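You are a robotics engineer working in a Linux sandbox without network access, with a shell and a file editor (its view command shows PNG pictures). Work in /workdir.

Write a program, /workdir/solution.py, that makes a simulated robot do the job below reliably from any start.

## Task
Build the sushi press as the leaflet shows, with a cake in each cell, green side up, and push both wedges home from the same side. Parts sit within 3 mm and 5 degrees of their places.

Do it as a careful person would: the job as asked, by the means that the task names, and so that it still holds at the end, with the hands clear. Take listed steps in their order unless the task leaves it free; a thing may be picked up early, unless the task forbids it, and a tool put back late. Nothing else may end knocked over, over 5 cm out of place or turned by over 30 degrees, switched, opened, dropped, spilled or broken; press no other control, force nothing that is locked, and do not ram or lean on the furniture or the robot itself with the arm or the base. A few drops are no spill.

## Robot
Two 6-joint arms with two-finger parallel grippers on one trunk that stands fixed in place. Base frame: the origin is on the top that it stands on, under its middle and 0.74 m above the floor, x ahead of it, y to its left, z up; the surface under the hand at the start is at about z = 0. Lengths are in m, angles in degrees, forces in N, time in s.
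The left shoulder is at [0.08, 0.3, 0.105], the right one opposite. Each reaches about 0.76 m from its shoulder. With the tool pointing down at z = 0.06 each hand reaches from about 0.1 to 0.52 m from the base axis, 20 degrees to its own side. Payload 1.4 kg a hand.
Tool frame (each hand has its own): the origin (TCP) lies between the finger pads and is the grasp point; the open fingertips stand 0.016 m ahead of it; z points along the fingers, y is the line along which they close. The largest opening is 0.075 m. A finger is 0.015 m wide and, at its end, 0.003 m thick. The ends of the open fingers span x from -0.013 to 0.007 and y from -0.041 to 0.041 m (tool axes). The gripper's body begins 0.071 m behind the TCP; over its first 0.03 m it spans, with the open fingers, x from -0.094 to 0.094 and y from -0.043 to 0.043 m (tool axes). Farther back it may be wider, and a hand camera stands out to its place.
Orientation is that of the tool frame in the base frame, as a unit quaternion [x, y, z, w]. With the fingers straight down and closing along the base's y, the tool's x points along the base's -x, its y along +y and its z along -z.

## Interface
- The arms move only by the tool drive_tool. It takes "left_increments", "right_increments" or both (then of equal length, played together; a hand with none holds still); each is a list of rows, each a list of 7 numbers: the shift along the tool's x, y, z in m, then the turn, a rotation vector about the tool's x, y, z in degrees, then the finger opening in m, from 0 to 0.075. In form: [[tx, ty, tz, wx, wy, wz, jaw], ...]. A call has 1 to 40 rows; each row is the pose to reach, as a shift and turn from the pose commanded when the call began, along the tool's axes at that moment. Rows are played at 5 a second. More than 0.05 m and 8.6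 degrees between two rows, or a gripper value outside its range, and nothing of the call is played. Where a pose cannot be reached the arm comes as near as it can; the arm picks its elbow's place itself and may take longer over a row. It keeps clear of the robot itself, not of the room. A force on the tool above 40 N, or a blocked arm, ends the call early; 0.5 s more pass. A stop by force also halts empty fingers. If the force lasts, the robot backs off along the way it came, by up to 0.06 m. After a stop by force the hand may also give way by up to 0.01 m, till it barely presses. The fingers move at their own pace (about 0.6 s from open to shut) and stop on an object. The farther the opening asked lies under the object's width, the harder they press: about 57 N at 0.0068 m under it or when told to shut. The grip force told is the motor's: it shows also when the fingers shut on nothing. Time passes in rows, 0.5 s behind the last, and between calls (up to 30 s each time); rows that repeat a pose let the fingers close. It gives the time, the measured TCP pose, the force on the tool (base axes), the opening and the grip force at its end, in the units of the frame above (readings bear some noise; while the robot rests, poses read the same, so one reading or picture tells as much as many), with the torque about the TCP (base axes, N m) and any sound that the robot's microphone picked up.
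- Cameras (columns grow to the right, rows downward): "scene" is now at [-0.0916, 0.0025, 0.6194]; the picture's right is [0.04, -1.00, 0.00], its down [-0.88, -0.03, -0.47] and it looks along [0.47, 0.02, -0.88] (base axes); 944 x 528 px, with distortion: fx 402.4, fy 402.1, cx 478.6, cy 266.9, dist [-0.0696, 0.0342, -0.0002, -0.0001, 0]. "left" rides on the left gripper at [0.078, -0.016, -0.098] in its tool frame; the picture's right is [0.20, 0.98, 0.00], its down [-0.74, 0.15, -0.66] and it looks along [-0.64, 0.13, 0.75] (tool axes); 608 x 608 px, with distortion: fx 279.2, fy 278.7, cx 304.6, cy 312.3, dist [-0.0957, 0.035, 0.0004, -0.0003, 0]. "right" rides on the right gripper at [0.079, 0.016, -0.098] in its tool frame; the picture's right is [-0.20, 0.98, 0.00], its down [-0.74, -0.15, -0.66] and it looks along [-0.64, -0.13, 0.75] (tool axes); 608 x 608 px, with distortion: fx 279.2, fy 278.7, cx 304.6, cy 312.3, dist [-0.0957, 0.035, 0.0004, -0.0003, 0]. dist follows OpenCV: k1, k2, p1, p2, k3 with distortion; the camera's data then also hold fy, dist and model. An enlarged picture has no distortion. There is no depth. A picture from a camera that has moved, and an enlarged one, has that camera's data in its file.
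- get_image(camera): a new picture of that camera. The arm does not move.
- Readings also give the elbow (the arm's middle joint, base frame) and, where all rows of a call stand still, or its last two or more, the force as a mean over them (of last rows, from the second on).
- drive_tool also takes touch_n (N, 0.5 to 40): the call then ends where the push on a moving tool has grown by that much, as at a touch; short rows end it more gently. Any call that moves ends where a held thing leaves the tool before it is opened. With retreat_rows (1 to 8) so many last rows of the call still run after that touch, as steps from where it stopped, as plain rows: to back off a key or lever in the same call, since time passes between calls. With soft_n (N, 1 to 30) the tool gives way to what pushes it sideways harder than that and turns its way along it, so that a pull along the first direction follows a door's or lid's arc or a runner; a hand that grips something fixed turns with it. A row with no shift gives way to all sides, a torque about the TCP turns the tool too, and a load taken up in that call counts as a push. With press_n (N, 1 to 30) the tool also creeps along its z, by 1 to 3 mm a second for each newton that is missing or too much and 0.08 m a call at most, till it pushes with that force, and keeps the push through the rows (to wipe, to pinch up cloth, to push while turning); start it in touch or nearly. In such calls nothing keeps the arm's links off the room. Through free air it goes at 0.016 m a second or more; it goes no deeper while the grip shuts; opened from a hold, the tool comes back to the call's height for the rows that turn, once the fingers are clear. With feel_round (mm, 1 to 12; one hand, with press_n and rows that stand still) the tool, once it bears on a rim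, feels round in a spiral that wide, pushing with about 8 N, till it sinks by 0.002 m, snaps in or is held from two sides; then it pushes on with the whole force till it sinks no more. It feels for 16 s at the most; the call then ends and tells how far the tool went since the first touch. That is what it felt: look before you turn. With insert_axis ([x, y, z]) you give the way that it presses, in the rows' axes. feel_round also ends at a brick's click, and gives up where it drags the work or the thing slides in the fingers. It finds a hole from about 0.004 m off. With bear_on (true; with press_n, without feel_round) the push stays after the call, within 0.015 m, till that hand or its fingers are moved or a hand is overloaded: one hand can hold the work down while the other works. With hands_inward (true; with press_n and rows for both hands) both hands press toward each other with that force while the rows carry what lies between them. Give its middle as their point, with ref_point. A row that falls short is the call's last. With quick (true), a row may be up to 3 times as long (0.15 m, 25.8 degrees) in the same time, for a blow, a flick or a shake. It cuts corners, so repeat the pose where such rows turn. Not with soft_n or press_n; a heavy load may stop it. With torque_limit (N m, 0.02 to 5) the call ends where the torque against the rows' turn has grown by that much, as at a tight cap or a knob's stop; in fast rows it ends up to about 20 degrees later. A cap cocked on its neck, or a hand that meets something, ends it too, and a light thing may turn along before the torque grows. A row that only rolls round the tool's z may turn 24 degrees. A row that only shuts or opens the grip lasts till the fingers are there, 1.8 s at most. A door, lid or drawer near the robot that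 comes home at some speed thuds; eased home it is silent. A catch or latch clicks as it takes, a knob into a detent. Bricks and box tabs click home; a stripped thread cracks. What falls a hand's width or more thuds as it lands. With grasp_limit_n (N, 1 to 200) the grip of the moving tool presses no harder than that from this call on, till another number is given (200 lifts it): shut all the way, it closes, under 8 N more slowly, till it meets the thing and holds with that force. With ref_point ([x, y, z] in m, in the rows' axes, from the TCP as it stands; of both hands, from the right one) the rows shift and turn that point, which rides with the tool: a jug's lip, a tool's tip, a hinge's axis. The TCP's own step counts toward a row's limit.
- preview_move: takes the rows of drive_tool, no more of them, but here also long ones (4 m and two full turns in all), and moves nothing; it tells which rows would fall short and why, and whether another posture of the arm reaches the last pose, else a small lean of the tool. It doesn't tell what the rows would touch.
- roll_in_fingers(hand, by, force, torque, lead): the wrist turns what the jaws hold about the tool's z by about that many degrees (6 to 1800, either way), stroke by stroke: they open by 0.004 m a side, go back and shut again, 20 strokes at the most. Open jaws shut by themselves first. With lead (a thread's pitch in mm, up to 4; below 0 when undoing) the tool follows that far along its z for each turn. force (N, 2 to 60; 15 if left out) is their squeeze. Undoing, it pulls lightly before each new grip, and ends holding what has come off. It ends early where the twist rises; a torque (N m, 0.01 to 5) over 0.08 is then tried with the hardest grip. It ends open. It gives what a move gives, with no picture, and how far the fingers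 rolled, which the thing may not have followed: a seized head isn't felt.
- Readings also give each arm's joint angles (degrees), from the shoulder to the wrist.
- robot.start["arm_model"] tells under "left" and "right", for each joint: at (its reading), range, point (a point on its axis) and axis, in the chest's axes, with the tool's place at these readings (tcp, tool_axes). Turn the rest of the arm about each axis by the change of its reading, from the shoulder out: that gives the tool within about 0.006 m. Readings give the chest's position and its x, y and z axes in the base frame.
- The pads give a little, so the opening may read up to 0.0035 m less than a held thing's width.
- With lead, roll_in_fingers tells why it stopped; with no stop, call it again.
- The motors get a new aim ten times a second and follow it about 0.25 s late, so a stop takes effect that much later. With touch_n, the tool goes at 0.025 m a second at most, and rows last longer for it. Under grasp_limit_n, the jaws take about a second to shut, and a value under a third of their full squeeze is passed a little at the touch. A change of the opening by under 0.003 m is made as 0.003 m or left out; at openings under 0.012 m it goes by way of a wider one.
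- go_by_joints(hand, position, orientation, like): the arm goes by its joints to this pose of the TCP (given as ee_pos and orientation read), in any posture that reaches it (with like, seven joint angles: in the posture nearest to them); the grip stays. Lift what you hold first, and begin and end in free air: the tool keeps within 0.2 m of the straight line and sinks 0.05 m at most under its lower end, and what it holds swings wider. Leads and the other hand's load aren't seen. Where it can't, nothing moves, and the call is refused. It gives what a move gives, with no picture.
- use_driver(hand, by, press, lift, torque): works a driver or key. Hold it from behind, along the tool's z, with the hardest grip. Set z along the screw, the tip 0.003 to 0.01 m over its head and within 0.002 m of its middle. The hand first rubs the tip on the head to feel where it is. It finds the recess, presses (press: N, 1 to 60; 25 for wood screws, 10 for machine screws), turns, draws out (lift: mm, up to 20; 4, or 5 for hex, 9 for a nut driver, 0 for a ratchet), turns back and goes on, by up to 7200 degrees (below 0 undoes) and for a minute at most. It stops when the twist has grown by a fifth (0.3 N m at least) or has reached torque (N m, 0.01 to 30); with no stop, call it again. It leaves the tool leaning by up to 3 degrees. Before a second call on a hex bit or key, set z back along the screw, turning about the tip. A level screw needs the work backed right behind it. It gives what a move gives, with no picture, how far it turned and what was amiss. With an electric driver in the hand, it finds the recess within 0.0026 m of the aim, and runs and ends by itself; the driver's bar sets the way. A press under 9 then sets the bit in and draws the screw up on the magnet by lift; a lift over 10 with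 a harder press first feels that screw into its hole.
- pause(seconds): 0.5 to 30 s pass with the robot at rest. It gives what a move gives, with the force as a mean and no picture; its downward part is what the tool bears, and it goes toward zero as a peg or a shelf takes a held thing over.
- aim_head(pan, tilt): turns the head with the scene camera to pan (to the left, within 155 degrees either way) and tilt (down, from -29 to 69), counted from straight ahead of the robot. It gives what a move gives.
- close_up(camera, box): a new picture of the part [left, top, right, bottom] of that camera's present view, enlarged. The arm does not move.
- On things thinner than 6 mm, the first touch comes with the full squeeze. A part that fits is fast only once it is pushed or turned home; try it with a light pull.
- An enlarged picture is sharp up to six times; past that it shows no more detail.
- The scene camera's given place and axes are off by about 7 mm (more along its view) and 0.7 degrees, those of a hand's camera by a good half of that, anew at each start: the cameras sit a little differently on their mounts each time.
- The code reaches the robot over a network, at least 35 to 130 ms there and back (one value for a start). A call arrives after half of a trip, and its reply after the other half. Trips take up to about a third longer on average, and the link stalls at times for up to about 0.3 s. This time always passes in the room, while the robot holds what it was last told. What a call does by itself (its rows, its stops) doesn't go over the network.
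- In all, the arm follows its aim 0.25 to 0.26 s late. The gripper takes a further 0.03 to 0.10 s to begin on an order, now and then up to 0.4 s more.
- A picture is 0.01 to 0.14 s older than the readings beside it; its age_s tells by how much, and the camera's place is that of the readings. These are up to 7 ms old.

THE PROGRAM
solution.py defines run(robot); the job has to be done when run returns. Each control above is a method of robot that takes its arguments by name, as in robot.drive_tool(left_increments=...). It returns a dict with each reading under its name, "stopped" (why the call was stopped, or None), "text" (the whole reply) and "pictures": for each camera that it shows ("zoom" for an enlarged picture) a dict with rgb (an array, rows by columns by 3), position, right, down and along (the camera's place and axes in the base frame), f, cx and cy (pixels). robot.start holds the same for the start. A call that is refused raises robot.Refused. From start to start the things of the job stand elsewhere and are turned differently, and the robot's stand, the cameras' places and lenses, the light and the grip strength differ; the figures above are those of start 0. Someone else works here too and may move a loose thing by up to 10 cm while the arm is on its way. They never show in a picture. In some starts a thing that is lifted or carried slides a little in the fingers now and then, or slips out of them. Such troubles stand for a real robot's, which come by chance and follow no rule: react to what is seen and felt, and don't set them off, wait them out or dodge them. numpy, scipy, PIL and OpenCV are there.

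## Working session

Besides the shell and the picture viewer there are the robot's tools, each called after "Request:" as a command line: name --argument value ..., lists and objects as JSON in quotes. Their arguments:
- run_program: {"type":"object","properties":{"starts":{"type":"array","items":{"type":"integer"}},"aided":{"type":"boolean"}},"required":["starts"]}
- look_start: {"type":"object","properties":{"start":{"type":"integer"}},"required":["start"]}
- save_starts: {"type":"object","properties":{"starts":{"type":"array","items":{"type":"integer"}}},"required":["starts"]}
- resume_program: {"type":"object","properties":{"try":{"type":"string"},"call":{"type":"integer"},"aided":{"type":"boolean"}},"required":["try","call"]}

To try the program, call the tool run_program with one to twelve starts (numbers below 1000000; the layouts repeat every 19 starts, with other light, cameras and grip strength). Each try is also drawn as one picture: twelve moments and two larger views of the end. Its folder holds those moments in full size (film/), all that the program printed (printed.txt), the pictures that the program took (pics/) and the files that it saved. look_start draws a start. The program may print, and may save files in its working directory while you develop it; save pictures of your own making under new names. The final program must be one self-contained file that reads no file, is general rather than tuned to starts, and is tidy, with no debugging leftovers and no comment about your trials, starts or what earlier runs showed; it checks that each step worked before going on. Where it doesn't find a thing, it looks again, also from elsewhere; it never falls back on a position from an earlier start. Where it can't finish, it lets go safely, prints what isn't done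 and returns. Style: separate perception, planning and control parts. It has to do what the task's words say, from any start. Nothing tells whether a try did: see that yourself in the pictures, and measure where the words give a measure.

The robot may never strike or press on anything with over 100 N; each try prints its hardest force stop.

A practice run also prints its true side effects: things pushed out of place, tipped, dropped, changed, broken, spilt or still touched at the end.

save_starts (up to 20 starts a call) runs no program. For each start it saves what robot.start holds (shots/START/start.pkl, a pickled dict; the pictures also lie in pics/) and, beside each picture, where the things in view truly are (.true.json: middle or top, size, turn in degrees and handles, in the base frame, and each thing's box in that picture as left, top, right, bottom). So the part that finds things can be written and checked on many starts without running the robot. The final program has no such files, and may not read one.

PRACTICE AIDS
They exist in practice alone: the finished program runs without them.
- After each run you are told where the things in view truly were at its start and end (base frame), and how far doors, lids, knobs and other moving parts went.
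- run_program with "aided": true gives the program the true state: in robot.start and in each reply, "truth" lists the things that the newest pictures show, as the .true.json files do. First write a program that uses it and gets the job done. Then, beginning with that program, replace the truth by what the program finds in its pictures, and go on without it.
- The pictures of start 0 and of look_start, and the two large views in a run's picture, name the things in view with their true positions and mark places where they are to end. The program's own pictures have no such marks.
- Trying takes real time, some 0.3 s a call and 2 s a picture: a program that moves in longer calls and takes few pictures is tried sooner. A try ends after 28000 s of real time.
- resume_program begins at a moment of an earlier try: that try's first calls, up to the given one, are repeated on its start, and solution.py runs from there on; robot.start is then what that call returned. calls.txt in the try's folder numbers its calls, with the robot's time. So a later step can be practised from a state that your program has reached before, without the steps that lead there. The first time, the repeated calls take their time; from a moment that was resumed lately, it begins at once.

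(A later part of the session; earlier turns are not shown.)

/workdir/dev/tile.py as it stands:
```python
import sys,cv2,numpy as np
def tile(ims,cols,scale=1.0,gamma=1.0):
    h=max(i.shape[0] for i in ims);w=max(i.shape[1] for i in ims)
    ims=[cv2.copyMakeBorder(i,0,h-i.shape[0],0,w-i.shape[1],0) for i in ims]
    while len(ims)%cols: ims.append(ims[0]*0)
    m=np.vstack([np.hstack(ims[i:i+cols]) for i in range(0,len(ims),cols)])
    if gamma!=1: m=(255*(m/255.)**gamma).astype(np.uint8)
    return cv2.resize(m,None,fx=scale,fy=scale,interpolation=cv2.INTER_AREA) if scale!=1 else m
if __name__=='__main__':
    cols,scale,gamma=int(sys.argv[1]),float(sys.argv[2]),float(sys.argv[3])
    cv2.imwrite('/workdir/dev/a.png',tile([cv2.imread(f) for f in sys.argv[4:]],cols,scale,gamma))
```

```bash
cd /workdir && grep -v "^ *[0-9]* *[0-9]* #[0-9]*       [a-z ]* q[01]" runs/048_start37/dev.txt | sed -n 14,125p | cut -c1-165
```

```text
 328  139 #43     press left True 0.78/861 cam moved [ 3.4  4.8  5.8 -0.4 -1.2 -0.7] mount [0.7 0.1 0.9] sd [2.9 2.9 2.9]
 335  150 #46     check False 0.00/0 [0. 0. 0. 0. 0. 0.]
 336  150 #47     press left True 0.70/809 cam moved [-3.4  7.   3.  -0.3  0.4  0. ] mount [1.  2.9 2. ] sd [2.1 1.9 2.5]
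 342  156 #49     check False 0.71/737 [0. 0. 0. 0. 0. 0.]
 343  156 #50     press left True 0.71/857 cam moved [ 0.1  3.3  3.  -0.2 -0.3 -0.1] mount [0.6 3.5 5.1] sd [1.4 1.7 1.8]
 349  167 #53     check False 0.74/665 [0. 0. 0. 0. 0. 0.]
 350  167 #54     press left True 0.70/803 cam moved [ 0.3  1.2  0.1  0.2  0.1 -0. ] mount [0.7 4.  5.3] sd [1.  1.4 1.5]
 356  172 #56     check False 0.67/651 [0. 0. 0. 0. 0. 0.]
 358  172 #57     press left True 0.74/656 cam moved [ 0.5 -1.4  0.2 -0.  -0.  -0. ] mount [1.  3.9 5.2] sd [1.  1.3 1.1]
 365  182 #61     sweep missing {'lid': 1, 'wedge': 1}
 372  192 #65     sweep missing {'lid': 1, 'wedge': 1}
 382  204 #71     sweep missing {'lid': 1, 'wedge': 1}
 397  218 #75     sweep missing {}
 399  218 #75 PICK far long wall left w10 tilt 15 cam-low jaw 28 g1.9 c0.0 drop None at [271.5 354.4  48.2] 
 410  241 #81     loose long wall True 0.69/451 moved [-0.4  0.6  0.1  0.1 -0.2  0. ] cam [ 0.1 -0.9  0.  -0.1 -0.2 -0.2] err [1.6 2.4 0.1] yaw 87/-93 tilt 0/0
 411  243 #83       drive left 5 [ 7.7  0.5 28.2] {'touch_n': 5.0} F [0.4 0.7 0.3] w 27.8   
 411  245 #83     feel_to left 1.1 [-0.3 -0.2  1. ] 0.4 deg
 411  245 #84       drive left 2 [1.1 0.1 4. ] {'touch_n': 5.0} F [-0.4  0.5  0.6] w 27.8   
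 411  246 #84     feel_to left 0.7 [-0.7 -0.1  0. ] 0.3 deg
 412  249 #86     shut {'grasp_limit_n': 40.0} w 9.5 N 35.1
 415  250 #88     held True 0.75/180 moved [ 5.2  0.3 12.3  0.1 -0.1  0.1] w 8.9 err [1.2 2.9 0.5] yaw 86/-94 tilt 0/0
 416  253 #90 !! far long wall: the long wall did not come up with the fingers.
 426  263 #97     check False 0.72/3258 [0. 0. 0. 0. 0. 0.]
 451  263 #97   survey: missing {'wedge': 1} cam [-0.3 -0.6  0.5 -0.9  0.3 -0.2]
 456  278 #100     sweep missing {'wedge': 1}
 459  285 #104     sweep missing {'wedge': 1}
 463  291 #108     sweep missing {'wedge': 1}
 467  299 #113     sweep missing {'wedge': 1}
 474  304 #116     sweep missing {'wedge': 1}
 482  318 #120     sweep missing {}
 483  318 #120 PICK far long wall left w10 tilt 15 cam-low jaw 28 g2.0 c0.0 drop None at [264.7 245.4  49.5] 
 490  336 #125     loose long wall True 0.67/451 moved [-0.2 -0.  -1.4 -0.3  0.1 -0.2] cam [ 0.1  0.1  0.2 -0.1 -0.  -0.1] err [1.1 2.8 0.1] yaw 86/-94 tilt 0/0
 491  337 #127       drive left 5 [ 7.6 -0.7 28.4] {'touch_n': 5.0} F [ 0.5 -1.   1.5] w 28.1   
 491  339 #127     feel_to left 2.5 [-1.3 -1.6  1.5] 0.4 deg
 491  339 #128       drive left 2 [ 0.5 -0.6  4.7] {'touch_n': 5.0} F [-0.7 -0.7  0.9] w 28.1   
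 491  340 #128     feel_to left 2.9 [-1.4 -1.7  1.9] 0.4 deg
 492  343 #130     shut {'grasp_limit_n': 40.0} w 9.2 N 36.0
 494  344 #132     held True 0.72/156 moved [ 0.3  0.4  0.1 -0.3  0.  -0. ] w 9.2 err [1.2 3.5 0.2] yaw 86/-94 tilt 0/0
 495  344 #133     check False 0.71/618 [0. 0. 0. 0. 0. 0.]
 496  344 #133 PUT left w10 tilt 15 cam-low jaw 20 g0.0 c0.1 drop 0.0 at [408.2  28.   63.8]
 504  358 #138     held True 0.59/157 moved [ 0.  -0.  -0.   0.2 -0.  -0.1] w 9.2 err [ 0.8  1.7 -0. ] yaw -87/93 tilt 1/0
 505  358 #138     press left True 0.53/470 cam moved [ 0.6  0.6 -1.   0.1  0.2 -0. ] mount [0.8 3.9 4.9] sd [0.6 0.8 0.8]
 506  358 #139       drive left 2 [-0.4 -0.8  1.1] {'touch_n': 8.0} F [ 1.  -0.3  0.9] w 9.2   
 506  360 #139     feel_to left 0.7 [ 0.2 -0.7  0.1] 0.3 deg
 507  360 #140       drive left 4 [ 5.   0.3 18.8] {'touch_n': 8.0} F [-0.9  0.   0.2] w 9.2 stopped in row 4 (left hand): the force on the tool changed by as much  
 507  362 #141       drive left 2 [ 0.6 -0.7  2.4] {'touch_n': 12.8} F [-1.8  1.5  1.9] w 9.2   
 507  362 #141     feel_to left 1.8 [0.7 0.  1.7] 0.5 deg
 511  366 #144     press left True 0.59/705 cam moved [-0.4 -0.1  0.4  0.  -0.1  0. ] mount [0.7 3.9 5. ] sd [0.6 0.8 0.8]
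 511  366 #144     seated True 0.73/342 [ 0.3 -0.4  0.4] TRUE [0.7 0.  0. ] 0.4 deg err [1.1 3.  0.4] yaw -87/93 tilt 0/0
 512  366 #144 PICK near long wall left w10 tilt 15 cam-low jaw 28 g0.6 c0.0 drop None at [326.1 295.9  48.2] 
 517  378 #149     loose long wall True 0.68/360 moved [ 0.9  0.   0.2 -0.1 -0.   0.3] cam [ 0.8 -0.4 -0.2 -0.1 -0.1  0. ] err [2.  4.4 0.1] yaw 87/-93 tilt 0/0
 519  380 #151       drive left 5 [ 7.5 -0.4 28. ] {'touch_n': 5.0} F [-0.2 -0.5  1. ] w 28.1   
 519  382 #151     feel_to left 1.5 [-0.3  0.9  1.2] 0.1 deg
 519  382 #152       drive left 2 [ 1.2 -0.1  4. ] {'touch_n': 5.0} F [-1.1 -0.8  0.5] w 28.1   
 519  383 #152     feel_to left 1.3 [0.2 1.1 0.6] 0.2 deg
 521  385 #154     shut {'grasp_limit_n': 40.0} w 9.5 N 35.4
 523  386 #156     held True 0.74/185 moved [ 0.8  0.2  0.3  0.4  0.6 -0. ] w 9.5 err [ 2.2  3.5 -0.1] yaw 87/-93 tilt 0/0
 525  386 #157     check False 0.65/1184 [0. 0. 0. 0. 0. 0.]
 527  386 #158 PUT left w10 tilt 16 cam-low jaw 20 g0.0 c0.2 drop 0.0 at [345.5 -35.5  62.8]
 538  400 #163     held True 0.79/182 moved [ 0.  -0.1 -0.4 -0.1 -0.5  0. ] w 9.2 err [1.6 1.8 0.3] yaw -87/93 tilt 0/0
 538  400 #163     press left True 0.65/533 cam moved [ 0.1 -0.1 -1.   0.   0.  -0.1] mount [0.7 4.  4.7] sd [0.6 0.8 0.8]
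 539  400 #164       drive left 2 [-1.   0.   0.9] {'touch_n': 8.0} F [-0.5 -0.2  0. ] w 9.2   
 539  402 #164     feel_to left 1.6 [ 1.6  0.3 -0.4] 0.3 deg
 540  402 #165       drive left 2 [-0.  -0.2 -0. ] {'touch_n': 8.0} F [ 1.6 -2.4  0.8] w 9.2   
 540  403 #165     feel_to left 1.3 [ 1.1  0.1 -0.8] 0.3 deg
 541  403 #166       drive left 4 [ 4.9 -0.1 18.8] {'touch_n': 8.0} F [ 2.  -2.   2.9] w 9.2 stopped in row 4 (left hand): the force on the tool changed by as much  
 542  404 #167       drive left 2 [ 0.4 -0.4  2.2] {'touch_n': 12.8} F [-3.1  3.6  2.5] w 9.5   
 542  406 #167     feel_to left 1.4 [0.4 0.5 1.2] 0.4 deg
 546  409 #170     press left True 0.66/635 cam moved [-0.3  0.1  0.5 -0.1 -0.3  0.1] mount [0.7 3.9 4.7] sd [0.6 0.8 0.8]
 547  409 #170     seated True 0.80/295 [0.1 0.2 0.1] TRUE [ 0.3 -0.1  0. ] 0.1 deg err [1.8 2.6 0.1] yaw -87/93 tilt 0/0
 560  409 #170 PICK left end wall left w10 tilt 15 cam-low jaw 28 g1.7 c0.0 drop None at [480.8 408.5  41.4] 
 566  423 #175     loose end wall True 0.62/196 moved [0.3 0.8 1.  0.4 0.1 0.6] cam [-0.3 -0.4 -0.2  0.1 -0.  -0. ] err [2.8 4.5 0. ] yaw 1/1 tilt 0/0
 567  425 #177       drive left 5 [ 7.1  0.1 28. ] {'touch_n': 5.0} F [-0.2  0.   0.5] w 28.4   
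 567  427 #177     feel_to left 1.5 [-1.2 -0.9 -0.3] 0.1 deg
 568  427 #178       drive left 2 [0.8 0.1 3.9] {'touch_n': 5.0} F [-0.4  0.2  0.5] w 28.4   
 568  428 #178     feel_to left 0.7 [-0.1 -0.6 -0.1] 0.2 deg
 569  430 #180     shut {'grasp_limit_n': 40.0} w 9.2 N 35.9
 572  431 #182     held True 0.85/153 moved [ 0.1  0.3 -0.4  0.3 -0.1 -0.3] w 9.2 err [2.  3.8 0.2] yaw 1/1 tilt 0/0
 575  431 #183     check False 0.64/1506 [0. 0. 0. 0. 0. 0.]
 577  431 #184 PUT left w10 tilt 15 cam-low jaw 20 g0.0 c3.1 drop 0.008 at [420.1  57.7  69. ]
 585  441 #189     held True 0.79/160 moved [ 3.1 -0.1 11.6 -0.1 -9.4  0.4] w 8.9 err [ 1.8  2.3 -0.2] yaw 3/3 tilt 9/8
 586  441 #189     press left True 0.63/453 cam moved [ 0.6  0.9  0.2  0.4 -0.1 -0.2] mount [0.6 4.1 4.8] sd [0.5 0.8 0.7]
 586  441 #189 !! left end wall: a pose is beyond the reach of the left arm.
 610  457 #200     check False 0.11/622 [0. 0. 0. 0. 0. 0.]
 611  457 #200 !! The near long wall has fallen over.
 637  457 #200   survey: missing {'wedge': 1} cam [-0.3 -0.6  0.5 -0.9  0.3 -0.2]
 691  499 #204     held True 0.86/159 moved [ 0.2 -0.1 -0.  -0.3  0.5 -0.1] w 8.9 err [ 1.5  2.3 -1. ] yaw 30/30 tilt 1/1
 693  500 #206       drive left 3 [ 1.5 -0.2 15. ] {'touch_n': 5.0} F [-0.4  1.7  0.9] w 8.9 stopped in row 3 (left hand): the force on the tool changed by as much  
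 693  502 #207       drive left 2 [-0.   0.2  2.4] {'touch_n': 8.0} F [ 1.7 -1.4  5.1] w 8.9   
 693  503 #207     feel_to left 2.0 [ 0.2 -0.   1.9] 0.2 deg
 700  506 #209 PICK near long wall left w49 tilt 21 cam-low jaw 51 g3.2 c1.8 drop None at [370.2 -25.7  70.4] 
 705  513 #213     loose long wall False 0.24/422 moved [ 2.7 -0.5  4.  -0.1 -0.4 -2.7] cam [-0.2 -0.2 -0.5 -0.  -0.  -0.1] err [-45.3   2.4   4.2] yaw -88/93 tilt 5
 708  513 #214     find again False [364.7 -28.6  48.2] err [-45.3   2.4   4.2] yaw -88/93 tilt 54/0
 727  530 #224     check False 0.56/5057 [0. 0. 0. 0. 0. 0.]
 757  530 #224   survey: missing {'wedge': 1} cam [-0.3 -0.6  0.5 -0.9  0.3 -0.2]
 764  550 #227     sweep missing {'wedge': 1}
 767  557 #231     sweep missing {'wedge': 1}
 771  563 #235     sweep missing {'wedge': 1}
 782  577 #242     sweep missing {}
 791  577 #242 PICK near long wall left w49 tilt 21 cam-low jaw 51 g3.2 c1.8 drop None at [370.1 -25.7  70.5] 
 803  601 #248     loose long wall False 0.42/348 moved [ 4.3 12.2  0.  -1.4 -0.1 -0.5] cam [-0.2  0.  -0.5  0.   0.  -0. ] err [-40.8   0.9  -8.6] yaw -87/93 tilt 5
 806  601 #249     find again False [369.2 -30.1  35.4] err [-40.8   0.9  -8.6] yaw -87/93 tilt 56/0
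 821  617 #259     check False 0.56/5057 [0. 0. 0. 0. 0. 0.]
 864  617 #259   survey: missing {'wedge': 1} cam [-0.3 -0.6  0.5 -0.9  0.3 -0.2]
 870  637 #262     sweep missing {'wedge': 1}
 874  645 #267     sweep missing {'wedge': 1}
 878  651 #271     sweep missing {'wedge': 1}
 883  659 #276     sweep missing {'wedge': 1}
 893  672 #281     sweep missing {'wedge': 1}
 906  689 #287     sweep missing {'wedge': 1}
 920  708 #293     sweep missing {}
 927  708 #293 PICK near long wall left w49 tilt 21 cam-low jaw 51 g3.2 c1.8 drop None at [370.6 -26.2  70. ] 
```

```bash
cd /workdir && ls runs/048_start37/ov | sed -n 30,60p | tr '\n' ' '; cat src/50_space.py
```

```text
108_030_sweep.jpg 113_031_sweep.jpg 116_032_sweep.jpg 120_033_sweep.jpg 125_034_loose.jpg 132_035_held.jpg 138_036_held.jpg 138_037_press.jpg 144_038_seated.jpg 149_039_loose.jpg 156_040_held.jpg 163_041_held.jpg 163_042_press.jpg 170_043_seated.jpg 175_044_loose.jpg 182_045_held.jpg 189_046_held.jpg 189_047_press.jpg 200_048_survey.jpg 200_049_survey.jpg 200_050_survey.jpg 200_051_survey.jpg 200_052_survey.jpg 204_053_held.jpg 213_054_loose.jpg 214_055_again.jpg 224_056_survey.jpg 224_057_survey.jpg 224_058_survey.jpg 224_059_survey.jpg 224_060_survey.jpg 
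# ======================================================================================
# Planning: clearance and paths
# ======================================================================================
SIGHT = 30 * MM
CARRY_HEIGHT = 60 * MM


class Cloud:
    """Points that ride on a moving frame, the room that they need, and a ball round them."""

    def __init__(self, points, room=0.0):
        self.points, self.room = np.asarray(points, np.float32), room
        self.centre = (self.points.min(0) + self.points.max(0)) / 2
        self.radius = float(np.linalg.norm(self.points - self.centre, axis=1).max())


FINGER_CLOUDS = {sign: [Cloud(skin(shape.solids[:1], 4 * MM)), Cloud(skin(shape.solids[1:], 8 * MM), 1.5 * MM)]
                 for sign, shape in FINGERS.items()}
PALM_CLOUD, CAMERA_CLOUD = Cloud(skin(PALM.solids, 12 * MM), 3 * MM), Cloud(skin(CAMERA_BODY.solids, 8 * MM), 4 * MM)
LINK_CLOUDS = {k: Cloud(skin(shape.solids, 25 * MM), 6 * MM) for k, shape in LINKS.items() if k >= 2}


class Space:
    """Obstacles as convex solids. Gaps are measured to their faces' planes, so they err on the safe side."""

    def __init__(self, nodes):
        most = max(node.shape.planes.shape[1] for node in nodes)
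        stack = []
        for node in nodes:
            planes = node.shape.planes @ inverse(node.T)
            stack.append(np.concatenate([planes] + [planes[:, :1]] * (most - planes.shape[1]), 1))
        self.planes = np.concatenate(stack).transpose(1, 0, 2).astype(np.float32)

    def gap(self, clouds):
        """The least gap to clouds given as (pose, cloud), up to SIGHT."""
        centres = np.array([T[:3, :3] @ cloud.centre + T[:3, 3] for T, cloud in clouds], np.float32)
        rough = (self.planes[..., :3] @ centres.T + self.planes[..., 3:]).max(0)
        least = SIGHT
        for (T, cloud), gaps in zip(clouds, rough.T):
            near = np.nonzero(gaps < cloud.radius + cloud.room + least)[0]
            if len(near):
                planes = self.planes[:, near] @ T.astype(np.float32)
                least = min(least, float((planes[..., :3] @ cloud.points.T + planes[..., 3:]).max(0).min()) - cloud.room)
        return least


def hand_frames(T, jaw, mount):
    """Poses of the two fingers, the palm and the camera."""
    return T @ shift(y=jaw / 2), T @ shift(y=-jaw / 2), T, T @ mount


def hand_nodes(T, jaw, mount):
    return [Node(*pair) for pair in zip(hand_frames(T, jaw, mount), (FINGERS[1], FINGERS[-1], PALM, CAMERA_BODY))]


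def hand_clouds(T, jaw, mount):
    plus, minus, palm, camera = hand_frames(T, jaw, mount)
    return ([(plus, c) for c in FINGER_CLOUDS[1]] + [(minus, c) for c in FINGER_CLOUDS[-1]]
            + [(palm, PALM_CLOUD), (camera, CAMERA_CLOUD)])


def lowest(clouds):
    return min(float((cloud.points @ T[2, :3]).min() + T[2, 3]) for T, cloud in clouds)


OWN_LINKS = {k: Space([Node(np.eye(4), LINKS[k])]) for k in (0, 1)}
OWN_LINKS[2] = Space([Node(np.eye(4), Shape([block((-40, 190), both(45), (0, 95))]))])


class Mover:
    """One arm, with its jaws at some opening and perhaps a load, among obstacles."""

    def __init__(self, calibration, space, jaw, load=None):
        self.calibration, self.space, self.jaw, self.load = calibration, space, jaw, load
        self.mount = calibration.mount()

    def clouds(self, T):
        carried = [(T @ self.load[0], self.load[1])] if self.load else []
        return hand_clouds(T, self.jaw, self.mount) + carried

    def measure(self, q):
        """The least gap to the obstacles, to the arm itself, and the height of the hand's lowest point."""
        links = self.calibration.links(q)
        clouds = self.clouds(links[-1])
        gap = self.space.gap(clouds + [(links[k], cloud) for k, cloud in LINK_CLOUDS.items()])
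        own = SIGHT
        for k, space in OWN_LINKS.items():
            back = inverse(links[k])
            own = min(own, space.gap([(back @ T, cloud) for T, cloud in clouds]))
        return gap, own, lowest(clouds)

    def gap(self, q, spare=0.5 * DEG):
        """The least gap in a posture. That to the arm itself counts less, as the robot keeps a margin of its own there."""
        if joint_margin(q) < spare:
            return -1.0
        gap, own, _ = self.measure(q)
        return min(gap, own / 3 + 1 * MM)

    def is_free(self, q, margin):
        if joint_margin(q) < 1.5 * DEG:
            return False
        gap, own, height = self.measure(q)
        return gap >= margin and own >= min(margin, 9 * MM) and height >= CARRY_HEIGHT

    def straight(self, A, B, step=8 * MM):
        """Joint angles along the tool's straight way; None where they would have to leap."""
        qs = self.calibration.rough_joints(np.array([A] + line(A, B, step, 3 * DEG)))
        return qs if np.abs(np.diff(qs, axis=0)).max() < 15 * DEG else None

    def way_out(self, q, margin):
        """A short straight way from a tight spot into free air, as joint angles; None if there is none."""
        if self.is_free(q, margin):
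            return [q]
        T = self.calibration.links(q)[-1]
        home = unit((ARM_FOOT[self.calibration.side] - T[:3, 3]) * (1, 1, 0))
        spare = min(joint_margin(q) - 1 * DEG, 0.5 * DEG)
        tight = min(self.gap(q, spare) - 0.7 * MM, 4 * MM)
        options = [(up + 0.8 * abs(back) + 0.9 * abs(front) + 0.0012 * lean, up, back, front, lean)
                   for up in (0, 0.015, 0.03, 0.05, 0.075, 0.1) for back in (0, 0.03, 0.07, 0.12, -0.04)
                   for front in (0, 0.04, 0.09, -0.05) for lean in (0, 12, 25)]
        for _, up, back, front, lean in sorted(options)[1:]:
            end = pose(T[:3, 3] + up * Z + back * home - front * X, rotation(np.cross(Z, home) * lean * DEG) @ T[:3, :3])
            if self.is_free(self.calibration.rough_joints(end), margin):
                qs = self.straight(T, end)
                if qs is not None and all(self.gap(step, spare) >= tight for step in qs[1:]):
                    return [q] + list(qs[1:])
        return None

    def sweeps_free(self, a, b, margin):
        count = math.ceil(travel(a, b) / (1.6 * margin))
        order = sorted(range(1, count), key=lambda i: -(i & -i))
        return all(self.is_free(a + (b - a) * i / count, margin) for i in order)

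    def connect(self, a, b, margin, tries=400):
        """A path between two free postures: straight in the joints, else by two random trees; shortened."""
        if self.sweeps_free(a, b, margin):
            return [a, b]
        rng = np.random.default_rng(1)
        trees = [[(a, None)], [(b, None)]]
        for attempt in range(tries):
            grown, other = trees[attempt % 2], trees[1 - attempt % 2]
            width = min(1.0, 0.3 + attempt / 60) * np.array([25, 30, 30, 35, 30, 40]) * DEG
            goal = np.clip(a + (b - a) * rng.random() + rng.normal(size=6) * width - np.array([0, 12, 0, 10, 0, 0]) * DEG,
                           JOINT_LOW + 3 * DEG, JOINT_HIGH - 3 * DEG)
            near = min(grown, key=lambda node: travel(node[0], goal))
            goal = near[0] + (goal - near[0]) * min(1.0, 0.25 / travel(near[0], goal))
            if not (self.is_free(goal, margin) and self.sweeps_free(near[0], goal, margin)):
                continue
            grown.append((goal, near))
            for mate in sorted(other, key=lambda node: travel(node[0], goal))[:2]:
                if self.sweeps_free(goal, mate[0], margin):
                    path = branch(grown[-1])[::-1] + branch(mate)
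                    return self.shorten(path if attempt % 2 == 0 else path[::-1], margin, rng)
        return None

    def shorten(self, path, margin, rng):
        for _ in range(25):
            i, j = sorted(rng.choice(len(path) - 1, 2, replace=False))
            a, b = (path[k] + (path[k + 1] - path[k]) * rng.random() for k in (i, j))
            if self.sweeps_free(a, b, margin):
                path = path[:i + 1] + [a, b] + path[j + 1:]
        return path

    def path(self, a, b, margins):
        """Joint angles from one posture to another, out of and into tight spots; None if no way is found."""
        for margin in margins:
            leave, enter = self.way_out(a, margin), self.way_out(b, margin)
            middle = leave and enter and self.connect(leave[-1], enter[-1], margin)
            if middle:
                return leave[:-1] + middle + enter[-2::-1]
        return None

    def viewpoints(self, target, reaches, hiders, count):
        """Free postures in which the hand's camera sees a point, above the fingers in its picture."""
        rng = np.random.default_rng(2)
        angles = rng.uniform((-180, 125, -180), (180, 178, 180), (3000, 3))
        cameras = np.tile(np.eye(4), (len(angles), 1, 1))
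        cameras[:, :3, :3] = Rotation.from_euler('ZYZ', angles, degrees=True).as_matrix()
        cameras[:, :3, 3] = target - cameras[:, :3, 2] * rng.uniform(*reaches, (len(angles), 1))
        qs = self.calibration.rough_joints(cameras @ turn(X, -20 * DEG) @ inverse(self.mount))
        fit = joint_margin(qs) > 6 * DEG
        return list(itertools.islice((q for q, T in zip(qs[fit], cameras[fit])
                                      if in_sight(T[:3, 3], target[None], hiders, 0.0)[0] and self.is_free(q, 26 * MM)), count))


def travel(a, b):
    """About how far the hand's farthest point goes between two postures."""
    return float(np.linalg.norm((b - a) * (0.5, 0.45, 0.4, 0.27, 0.2, 0.16))) + 1e-9


def branch(node):
    return [node[0]] + (branch(node[1]) if node[1] else [])
```

```bash
cd /workdir && cat src/32_search.py
```

```text
# ======================================================================================
# Perception: searching pictures for things
# ======================================================================================
MAIN_MATERIAL = {'base': PALE, 'mould board': BOARD, 'cake board': BOARD, 'cake': GREEN, 'bar': ORANGE, 'wedge': DARK}
SEARCH_ROUNDS = (('base',), ('mould board', 'cake board'), ('long wall', 'lid', 'bar', 'cake'),
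                 ('end wall', 'divider'), ('wedge',))
BOARDS, CROSS_WALLS = SEARCH_ROUNDS[1], SEARCH_ROUNDS[3]
# Colours are matched to plain shapes, of which no part hides another.
PLAIN_SHAPES = {**SHAPES, 'cake': Shape([block(both(22.3), both(24.6), zs, material)
                                         for zs, material in (((0, 23), RICE), ((23, 29), GREEN))], 2 * MM)}
# Turns about its middle that leave a thing's outline much the same.
LOOK_ALIKES = {**dict.fromkeys(('long wall', 'end wall', 'divider'), [OVERTURNED]),
               'cake': [turn(Z, 90 * DEG)], 'wedge': [ON_END, inverse(ON_END)]}


class Body(Node):
    """A thing on the table, with the poses in which it was set down and the grips (tool poses) that failed on it.

    Of a cross wall, `thickness` sums up what speaks for an end wall (above 0) or for a divider.
    Of a held cake, `grain` is how its rice looked.
    """
    rested, failed_grips, thickness, grain = (), (), 0.0, None

    def __init__(self, kind, T):
        super().__init__(T, SHAPES[kind])
        self.kind, self.agreement, self.support, self.quality = kind, 0.0, 0.0, 0.0

    def middle(self):
        return apply(self.T, self.shape.centre)

    def corners(self):
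        return apply(self.T, self.shape.corners)

    def look_alikes(self):
        middle = pose(self.shape.centre)
        return [self.T @ middle @ flip @ inverse(middle) for flip in LOOK_ALIKES.get(self.kind, ())]

    def level_spread(self, shifts, turns):
        """A covariance with deviations along and round the world's axes, at the thing's middle."""
        return spread(shifts, turns, inverse(self.T) @ pose(self.middle()))


class Ground:
    """The height of what is known to stand on the table."""

    def __init__(self, bodies):
        self.bodies = list(bodies)

    def height(self, spots):
        spots = np.c_[np.asarray(spots)[:, :2], np.zeros(len(spots))]
        eye, heights = np.r_[spots[:, :2].mean(0), 100.0], np.zeros(len(spots))
        for body in self.bodies:
            heights = np.maximum(heights, eye[2] * (1 - body.shape.entry(body.T, eye, spots)[0]))
        return heights

    def lift(self, body, eye):
        """Draws a body toward the eye till it no longer sinks into the ground; False if there was no need."""
        points, toward = apply(body.T, body.shape.face_points), (eye - body.middle()) / (eye - body.middle())[2]
        for rise in np.arange(14) * MM:
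            raised = points + rise * toward
            if (self.height(raised) - raised[:, 2] > 1.5 * MM).mean() < 0.02:
                body.T = moved(body.T, (rise + MM * (rise > 0)) * toward)
                return rise > 0
        return False

    def resting_prior(self, body, slack, twist):
        """Keeps a body flat on what is under it, unless that is uneven. Slack (mm) and twist (degrees) are level play."""
        middle, up = body.middle(), body.T[:3, np.abs(body.T[2, :3]).argmax()]
        lean = skew(up * np.sign(up[2])) @ Z
        level = pose(middle, rotation(lean)) @ pose(-middle) @ body.T
        corners = apply(level, body.shape.corners)
        bottom = corners[:, 2].min()
        feet = corners[corners[:, 2] < bottom + 3 * MM]
        heights = self.height(np.vstack([middle, feet + 0.08 * (middle - feet)]))
        if np.ptp(heights) < 2 * MM and np.linalg.norm(lean) < 7 * DEG and abs(heights[0] - bottom) < 12 * MM:
            play = 3 if body.kind == 'wedge' else 0.5
            return Prior(body, body.level_spread((slack, slack, 0.6), (play, play, twist)), moved(level, (heights[0] - bottom) * Z))
        play = min(8.0, 0.3 / body.shape.radius)
        return Prior(body, body.level_spread((slack + 1, slack + 1, 4), (play, play, twist)))


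class Evidence:
    """How each pixel of a view speaks for or against a material.

    What is explained says nothing, but a cake may lie on the press. Of the boards, the parts that may lie on them say nothing.
    """

    def __init__(self, view, explained, of_boards):
        self.view = view
        press = [body for body in explained if body.kind == 'base' or body.carrier in explained]
        cake_like = cv2.blur(view.chances[..., GREEN] + view.chances[..., RICE], (5, 5)) > 0.6
        strange = cake_like & view.covered(press, 2 * MM) & ~view.covered([body for body in explained if body.kind == 'cake'], 4 * MM)
        self.free = ~view.covered(explained, 2 * MM) | strange
        chances = view.chances.copy()
        if of_boards:
            self.free &= chances[..., [PALE, ORANGE, GREEN]].sum(-1) < 0.5
            chances[..., BOARD] += chances[..., DARK]
        self.free[[0, -1]], self.free[:, [0, -1]] = False, False
        self.within, self.beside = (np.vstack(np.moveaxis(layers, -1, 0) * self.free)
                                    for layers in ((chances + view.likeness) / 2 - 0.5, 0.5 - chances))

    def score(self, shape, turns, spots, margin, detail):
        """For poses given as rotations and positions: how well the colours fit inside the outline and just beyond it."""
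        view, camera, height = self.view, self.view.camera.T, len(self.free)
        turns, spots = camera[:3, :3].T @ turns, apply(inverse(camera), spots)
        eyes = np.float32(-(spots[:, None] @ turns)[:, 0])
        lens = np.array([[view.focal[0], 0, view.middle[0]], [0, view.focal[1], view.middle[1]], [0, 0, 2]])
        turns, spots = np.float32(lens @ turns), np.float32(spots @ lens.T)

        def facing(points, normals):
            return eyes @ np.float32(normals.T) - np.float32((points * normals).sum(1))

        def mean(layers, points, materials, weights):
            u, v, w = (spots[:, k, None] + turns[..., k, :] @ np.float32(points.T) for k in range(3))
            values = cv2.remap(layers, u / w, np.clip(v / w, 0, height - 1) + np.float32(materials * height), cv2.INTER_NEAREST)
            return np.einsum('ij,ij->i', values, weights) / (weights.sum(1) + 1e-9)
        points, normals = shape.face_points[:detail], shape.face_normals[:detail]
        inside = mean(self.within, points, shape.face_materials[:detail], np.maximum(facing(points, normals), 0))
        rim = np.nonzero(shape.convex)[0]
        rim = rim[::max(1, round(0.8 * len(rim) / detail))]
        points, normals = shape.points[rim], shape.normals[rim]
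        outline = np.float32(facing(points, normals[:, 0]) * facing(points, normals[:, 1]) < 0)
        outward = normals.sum(1) / np.linalg.norm(normals.sum(1), axis=1, keepdims=True)
        return inside + mean(self.beside, points + margin * outward, shape.flank_materials[rim, 0], outline)

    def seeds(self, kind, height, ground, zone, spacing, sharper):
        """Spots of the zone where a thing's middle, at that height, would show near pixels of its colour."""
        view = self.view
        coloured = (view.chances[..., MAIN_MATERIAL.get(kind, PALE)] > 0.5) & self.free
        coloured = cv2.morphologyEx(coloured.astype(np.uint8), cv2.MORPH_OPEN, np.ones((2, 2), np.uint8))
        grid = np.stack(np.meshgrid(*[np.arange(low, high, spacing) for low, high in zone], [0.0]), -1).reshape(-1, 3)
        grid = grid[view.inside(view.project(grid + height * Z), -60)]
        for other in sharper:
            grid = grid[~other.inside(other.project(grid + height * Z), 50)]
        if not len(grid) or not coloured.any():
            return grid[:0]
        grid[:, 2] = ground.height(grid)
        on_press = grid[:, 2] > (SLAB_TOP + 2) * MM
        if on_press.any():
            grid[on_press, 2] = np.max([ground.height(grid[on_press] + k * 8 * MM * X) for k in range(-3, 4)], axis=0)
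        away = cv2.distanceTransform(1 - coloured, cv2.DIST_L2, 3)[..., None] * 2
        pixels, depth = view.project(grid + height * Z), np.linalg.norm(grid - view.camera.T[:3, 3], axis=1)
        reach = {'base': 12, 'cake': 8, 'mould board': 70, 'cake board': 70}.get(kind, 3) * MM
        return grid[view.inside(pixels) & (view.look_up(away, pixels, 0) * depth / view.focal[0] < reach)][:30000]

    def sightings(self, kind, ground, zone, most, sharper):
        """The poses that the colours suggest where no sharper view shows, each with its score."""
        shape, rng, found = PLAIN_SHAPES[kind], np.random.default_rng(0), []
        spacing = 15 * MM if kind in BOARDS else 10 * MM if kind == 'base' else 5.5 * MM
        margin, step = 0.6 * spacing, min(15 * DEG, 2 * spacing / shape.radius)
        for rest, turns in RESTS.get(kind, [(UPRIGHT, 0)]):
            T = lying(kind, rest)
            coloured = apply(T, shape.face_points[shape.face_materials == MAIN_MATERIAL.get(kind, PALE)])
            seeds = self.seeds(kind, np.median(coloured[:, 2]), ground, zone, spacing, sharper)
            if not len(seeds):
                continue
            yaws = np.arange(0, math.pi if kind != 'wedge' and abs(rest[2, 2]) > 0.9 else 2 * math.pi, step)
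            scores = np.array([self.score(shape, P[:3, :3], seeds + P[:3, 3], margin, 64)
                               for P in (turn(Z, yaw) @ T for yaw in yaws)])
            for _ in range(most):
                i, j = np.unravel_index(scores.argmax(), scores.shape)
                if scores[i, j] < 0.2:
                    break
                spot, yaw = seeds[j], yaws[i]
                for width, slip in ((0.6, 0), (0.15, 0.3), (0.25, 0)):
                    spots = spot + rng.normal(size=(120, 3)) * width * spacing * np.array([1, 1, 0])
                    spots += np.outer(rng.normal(size=120) * slip * shape.radius, (math.cos(yaw), math.sin(yaw), 0))
                    angles = yaw + rng.normal(size=120) * width * step
                    spins = Rotation.from_rotvec(np.outer(angles, Z)).as_matrix()
                    tried = self.score(shape, spins @ T[:3, :3], spots + spins @ T[:3, 3], 0.6 * margin, 150)
                    spot, yaw = spots[tried.argmax()], angles[tried.argmax()]
                found.append((float(tried.max()) - 0.03 * (turns > 0), kind, lying(kind, rest, spot, yaw)))
                alike = np.abs(np.angle(np.exp(2j * math.pi * (yaws - yaws[i]) / (yaws[-1] + step)))) < 50 * DEG
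                alike |= kind == 'cake'
                scores[np.ix_(alike, np.linalg.norm(seeds - seeds[j], axis=1) < 0.45 * shape.radius)] = -1
        return found


def overlap(a, b):
    """Whether two bodies claim the same space."""
    def inside(one, other):
        points = apply(inverse(other.T) @ one.T, one.shape.face_points)
        return ((points > other.shape.low - 2 * MM) & (points < other.shape.high + 2 * MM)).all(1).mean()
    return max(inside(a, b), inside(b, a)) > 0.25


def rate(body, views, known, ground, score, slack=2):
    """Fits a sighted body to the pictures' edges, on what is under it, and notes how good a find it is."""
    for _ in range(2):
        prior = ground.resting_prior(body, slack + 0.02 * body.shape.radius / MM, np.clip(0.25 / body.shape.radius, 2.2, 6.0))
        body.agreement, number, _ = locate([(view, body) for view in views], known + [body], prior, 2)
        if body.agreement < 0.3 or not ground.lift(body, views[0].camera.T[:3, 3]):
            break
    body.quality = (0.75 * body.agreement + 0.25 * score) * number / (number + 8)
    body.support = support(body.agreement, number)
    return body


def end_shift(body, views, bodies, reach):
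    """The shift along a long thing that brings its ends to where they show. Its long edges would agree anywhere."""
    start, pairs, gains = body.T, [(view, body) for view in views], {}
    for along in np.arange(-reach, reach + MM, 2 * MM):
        body.T = start @ shift(x=along)
        gains[along] = support(*agreement(trace_all(pairs, bodies, 4, 2000), 2.0)) - abs(along) / (4 * MM)
    body.T = start
    return shift(x=max(gains, key=gains.get))


def search(wanted, views, known, zone, least=0.5, refuted=()):
    """Looks for things, given as {kind: how many}, that the known bodies don't explain. Gives the new bodies.

    The last view is the widest; large things are sighted in that one alone, small ones in the first that shows them.
    A find counts less where the like of it has been refuted before.
    """
    ground, sightings = Ground(b for b in known if b.kind in ('base',) + BOARDS or b.carrier in known), []
    of_boards = bool(wanted.keys() & BOARDS)
    for number, view in enumerate(views):
        evidence = Evidence(view, [b for b in known if b.kind not in BOARDS or of_boards], of_boards)
        for kind, count in wanted.items():
            large = SHAPES[kind].radius > 75 * MM
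            if not large or view is views[-1]:
                sightings += evidence.sightings(kind, ground, zone, count + 3 + 3 * of_boards, [] if large else views[:number])
    tried, fitted = [], []

    def worth_trying(score, body):
        rivals = [(s, other) for s, other in tried if overlap(body, other)]
        twin = any(other.kind == body.kind and np.less(distance(body.T, other.T @ flip), (10 * MM, 20 * DEG)).all()
                   for _, other in rivals for flip in symmetries(body.kind))
        if rivals:
            return not twin and len(rivals) < 6 and score > rivals[0][0] - 0.2
        return sum(b.kind == body.kind and b.quality > least + 0.12 for b in best_of(fitted, wanted)) < wanted[body.kind]
    waiting = [(score, Body(kind, T)) for score, kind, T in sorted(sightings, key=lambda s: -s[0]) if score > 0.3]
    for score, body in waiting * 2:
        if body.agreement or not worth_trying(score, body):
            continue
        tried.append((score, Body(body.kind, body.T)))
        rate(body, views, known, ground, score)
        if body.kind in ('long wall', 'lid', 'bar') and 0.33 < body.agreement < 0.7 and abs(body.T[2, 0]) < 0.5:
            if body.agreement < 0.5:
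                rate(body, views, known, ground, score, slack=7)
            slid = Body(body.kind, body.T @ end_shift(body, sharpest(views, body), known + [body], 50 * MM))
            body = max(body, rate(slid, views, known, ground, score), key=lambda b: b.support)
        if body.kind == 'cake' and score > 0.55 or body.agreement > 0.35:
            twins = [rate(Body(body.kind, T), views, known, ground, score) for T in body.look_alikes()]
            body = max([body] + twins, key=lambda b: b.support)
        body.quality -= 0.1 * sum(other.kind == body.kind and overlap(body, other) for other in refuted)
        if body.quality > least:
            fitted.append(body)
    return best_of(fitted, wanted)


def sharpest(views, body):
    """The first of the views that shows all of a body, as a list."""
    return [next((view for view in views if view.inside(view.project(body.corners())).all()), views[-1])]


def best_of(bodies, wanted):
    chosen = []
    for body in sorted(bodies, key=lambda b: -b.quality):
        if sum(b.kind == body.kind for b in chosen) < wanted[body.kind] and not any(overlap(body, b) for b in chosen):
            chosen.append(body)
    return chosen


def symmetries(kind):
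    return [np.eye(4)] if kind == 'wedge' else [np.eye(4), turn(Z, math.pi)]
```

```bash
cd /workdir && python3 dev/tile.py 2 0.8 1 runs/048_start37/ov/214_055_again.jpg runs/048_start37/ov/213_054_loose.jpg runs/048_start37/ov/200_052_survey.jpg runs/048_start37/ov/189_046_held.jpg
```

```text
(no output)
```

View /workdir/dev/a.png

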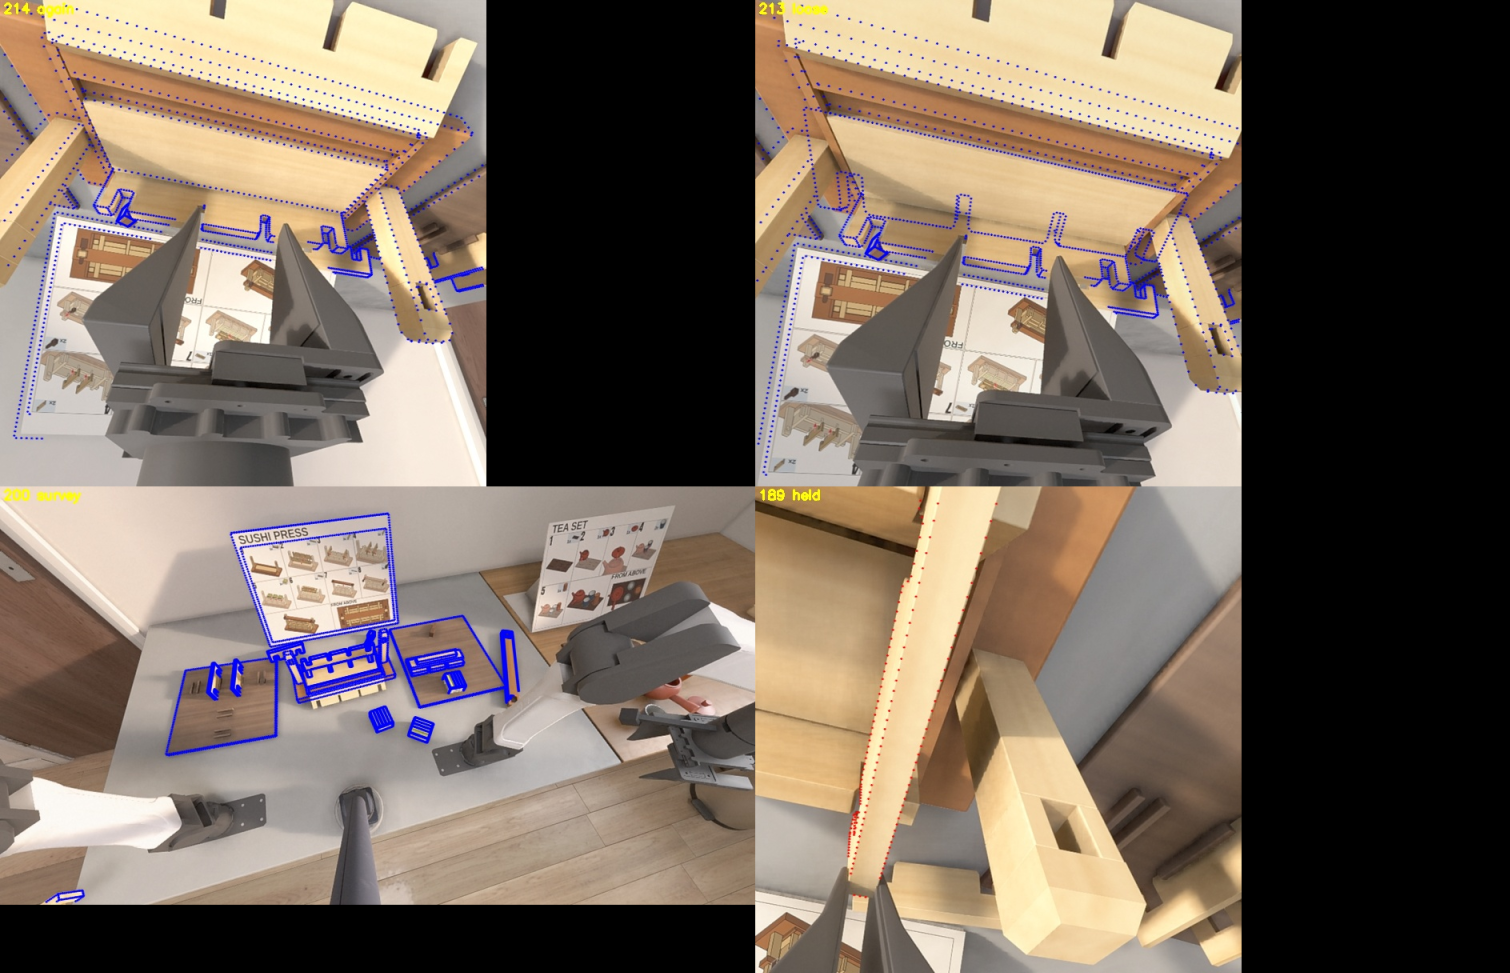

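```bash
cd /workdir && for r in 32 34; do grep -B12 -A3 "does not sit" runs/048_start$r/dev.txt | grep -v "shut\|feel_to" | cut -c1-160 | head -28; echo; done; grep -B9 "stuck short" runs/048_start20/dev.txt | cut -c1-160
```

```text
 280  132 #48 PUT right w10 tilt 15 cam-low jaw 20 g0.0 c0.2 drop 0.0 at [ 413.3 -241.    61.5]
 290  145 #53     held True 0.69/214 moved [ 0.2 -0.   0.1 -0.   0.3  0.1] w 9.4 err [ 5.1 -1.  -1.2] yaw -90/90 tilt 0/0
 291  145 #53     press right True 0.56/706 cam moved [-0.3  0.4 -0.2  0.1 -0.1 -0. ] mount [-1.4 -2.8  2.5] sd [0.7 1.  0.9]
 292  145 #54       drive right 2 [-0.4  0.6  0.2] {'touch_n': 8.0} F [1.4 0.  1.1] w 9.4   
 293  147 #55       drive right 4 [ 5.6  0.1 18.7] {'touch_n': 8.0} F [-1.3 -0.9  0.7] w 9.4 stopped in row 4 (right hand): the force on the tool changed by as 
 294  148 #56       drive right 2 [1.7 0.3 2.5] {'touch_n': 12.8} F [0.1 0.2 7.4] w 9.4   
 296  153 #59     press right True 0.55/757 cam moved [ 0.1  0.2  0.4 -0.   0.   0.1] mount [-1.4 -2.9  2.7] sd [0.7 1.  0.8]
 297  153 #59     seated True 0.58/339 [0.2 0.1 3.7] TRUE [ 2. -0.  3.] 1.1 deg err [5.  1.1 0.7] yaw -90/90 tilt 1/2
 301  158 #63     press right True 0.50/538 cam moved [ 0.2  0.1 -0.1 -0.1 -0.1  0. ] mount [-1.3 -2.9  2.7] sd [0.7 1.  0.8]
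 302  158 #63     seated True 0.64/366 [-0.9 -0.2  5. ] TRUE [ 2. -0.  3.] 1.0 deg err [4.7 2.2 2. ] yaw -90/90 tilt 1/2
 302  158 #63 !! The far long wall does not sit in its place.
 302  158 #63 PICK far long wall right w10 tilt 1  jaw 28 g0.6 c0.0 drop None at [ 412.6 -241.1   67. ] 
 306  163 #66     loose long wall True 0.65/338 moved [ 1.6  0.2 -5.1 -0.3  0.3 -0.2] cam [ 0.5 -0.5  1.4  0.3 -0.1 -0.1] err [ 5.1  0.4 -3. ] yaw -90/90 tilt 1
 313  163 #66 PICK near long wall right w44 tilt 30 cam-low jaw 70 g3.3 c0.0 drop None at [132.4 120.2 163.1] 
--
 467  325 #139       drive right 2 [-0.3 -0.  -1.6] {'touch_n': 8.0} F [-2.4 -0.8 -1. ] w 9.4   
 468  327 #140     held True 0.69/220 moved [ 0. -0. -0. -0.  0.  0.] w 9.4 err [ 4.8 -1.1 -2.5] yaw 90/-90 tilt 0/0
 468  327 #140     press right True 0.62/638 cam moved [ 0.2 -1.1  0.1 -0.2  0.1  0.1] mount [-1.2 -4.   2.7] sd [0.6 0.8 0.7]
 469  327 #141       drive right 2 [-0.4 -0.4 -0.5] {'touch_n': 8.0} F [ 0.1 -0.5 -1.5] w 9.4   
 470  329 #142       drive right 4 [ 4.3 -0.2 19.1] {'touch_n': 8.0} F [ 1.6  0.9 -0.2] w 9.4   
 473  333 #145     press right True 0.60/683 cam moved [ 0.   0.6 -0.1  0.1 -0.1 -0.1] mount [-1.2 -4.1  2.7] sd [0.6 0.8 0.7]
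 474  333 #145     seated True 0.69/281 [-0.5  0.  -2. ] TRUE [1. 0. 0.] 0.4 deg err [ 4.9 -0.2 -2. ] yaw 90/-90 tilt 0/0
 478  340 #149     press right True 0.48/949 cam moved [-0.4 -0.4 -0.4  0.1 -0.1  0.6] mount [-1.3 -4.   2.7] sd [0.6 0.8 0.7]
 479  340 #149     seated True 0.74/417 [-1.2  0.1 -2.5] TRUE [1. 0. 0.] 1.6 deg err [ 5.   0.5 -2.5] yaw 90/-90 tilt 2/0
 479  340 #149 !! The near long wall does not sit in its place.
 479  340 #149 PICK near long wall right w10 tilt 2  jaw 28 g0.6 c0.0 drop None at [ 346.7 -239.4   59.6] 
 483  348 #152     loose long wall True 0.61/281 moved [-0.6  0.8  1.4  1.2  0.8  0.4] cam [ 0.5  1.1 -1.3  0.1  0.1  0. ] err [ 4.6  0.1 -1.1] yaw 90/-90 tilt 
 490  348 #152 PICK left end wall left w38 tilt 1  jaw 56 g2.3 c0.4 drop None at [365.1  -1.4  28.4] 

 283  121 #46     press left True 0.58/364 cam moved [ 0.3  0.  -0.9  0.1  0.4  0. ] mount [-1.8  1.3 -0.9] sd [0.7 0.8 1.3]
 284  121 #47       drive left 2 [-0.9 -0.9  0.6] {'touch_n': 8.0} F [ 1.6 -0.7  0.3] w 9.5   
 284  122 #48       drive left 2 [-0.7  0.2 -0.4] {'touch_n': 8.0} F [-1.5  0.7 -0.4] w 9.5   
 285  123 #49       drive left 4 [ 5.3 -0.2 18.9] {'touch_n': 8.0} F [ 1.4 -1.2  0.8] w 9.5 stopped in row 4 (left hand): the force on the tool changed by as mu
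 286  125 #50       drive left 2 [ 4.5 -1.   2.7] {'touch_n': 12.8} F [ 1.1 -1.7  5.2] w 9.5   
 288  130 #53     press left True 0.52/745 cam moved [-0.7  0.   0.7 -0.  -0.2  0.1] mount [-1.8  1.2 -0.8] sd [0.7 0.8 1.3]
 289  130 #53     seated True 0.79/313 [ 3.4 -0.4  3.6] TRUE [ 5. -0.  3.] 1.0 deg err [-0.7 -6.   0.6] yaw 89/-90 tilt 1/2
 292  135 #57     press left True 0.54/979 cam moved [-0.2 -0.2 -0.6  0.1  0.  -0.2] mount [-1.8  1.2 -0.8] sd [0.7 0.8 1.3]
 293  135 #57     seated True 0.74/332 [ 0.7 -0.4  2. ] TRUE [ 5. -0.  3.] 179.9 deg err [-0.8 -3.2 -1. ] yaw 89/-90 tilt 180/2
 293  135 #57 !! The far long wall does not sit in its place.
 304  135 #57 PICK far long wall left w10 tilt 30 cam-low jaw 28 g1.9 c0.5 drop None at [408.2   8.4  64.4] 
 309  143 #60     loose long wall True 0.73/455 moved [ -2.    0.2  42.6 180.   -0.4   2.3] cam [-1.1 -0.5 -0.4  0.1 -0.   0. ] err [-0.6 -4.6  0.4] yaw 89/-90 
 309  143 #60 PICK far long wall right w10 tilt 1  jaw 28 g1.9 c0.0 drop None at [ 406.7 -103.7   66.7] 

 956  779 #419     feel_to left 1.2 [-0.9 -0.4 -0.8] 0.3 deg
 957  779 #420     held True 0.74/114 moved [ 0. -0. -0. -0.  0. -0.] w 13.2 err [ 0.5  0.1 -1.5] yaw -90/-90 tilt 0/0
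 959  779 #420     press right True 0.55/573 cam moved [-0.6  0.6  0.2 -0.  -0.1  0.2] mount [3.  3.9 1.2] sd [0.5 0.6 0.6]
 960  779 #421       drive right 2 [0.3 1.  0.2] {'touch_n': 8.0} F [-1.6 -2.5 -2.1] w 13.2   
 960  781 #421     feel_to left 0.7 [-0.1  0.6 -0.3] 0.2 deg
 961  781 #422       drive right 4 [-19.2  -1.2   6.5] {'touch_n': 5.0} F [-2.3 -0.4 -0.9] w 13.2   
 961  782 #422     feel_to left 5.0 [-4.9 -0.9  0.3] 1.4 deg
 962  782 #423     held True 0.75/117 moved [ 0.  -0.  -0.1 -0.   0.   0.1] w 13.2 err [ 2.2 -2.5 -1. ] yaw -90/-89 tilt 1/1
 965  782 #423     pushed True 0.54/485 wedge by [-1.5  1.1  0.3]
 965  782 #423 !! The right wedge stuck short of its place.
--
 971  785 #426     held True 0.72/117 moved [-0. -0.  0.  0.  0. -0.] w 13.2 err [ 0.8 -1.2 -1. ] yaw -90/-89 tilt 0/1
 973  785 #426     press right True 0.51/520 cam moved [ 0.3  0.1  0.7  0.1  0.  -0.1] mount [3.  3.9 1.4] sd [0.5 0.6 0.6]
 974  785 #427       drive right 2 [ 0.6 -0.1 -0.8] {'touch_n': 8.0} F [1.  0.8 0. ] w 13.2   
 974  788 #427     feel_to left 1.4 [1.4 0.2 0.2] 0.4 deg
 975  788 #428       drive right 3 [-12.3  -0.7   4.3] {'touch_n': 5.0} F [ 0.1  0.2 -0.2] w 13.2 stopped in row 3 (right hand): the force on the tool changed b
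 976  790 #429       drive right 2 [-5.5  0.1  2.2] {'touch_n': 8.0} F [-1.  -1.   0.3] w 13.2   
 976  791 #429     feel_to left 4.5 [-4.5 -0.6  0.3] 1.0 deg
 978  791 #430     held True 0.74/114 moved [ 0.1  0.  -0.2  0.1 -0.3 -0.1] w 13.2 err [ 2.5 -2.1 -1.6] yaw -90/-89 tilt 1/1
 981  791 #430     pushed True 0.56/482 wedge by [0.2 1.3 0.1]
 981  791 #430 !! The right wedge stuck short of its place.
```

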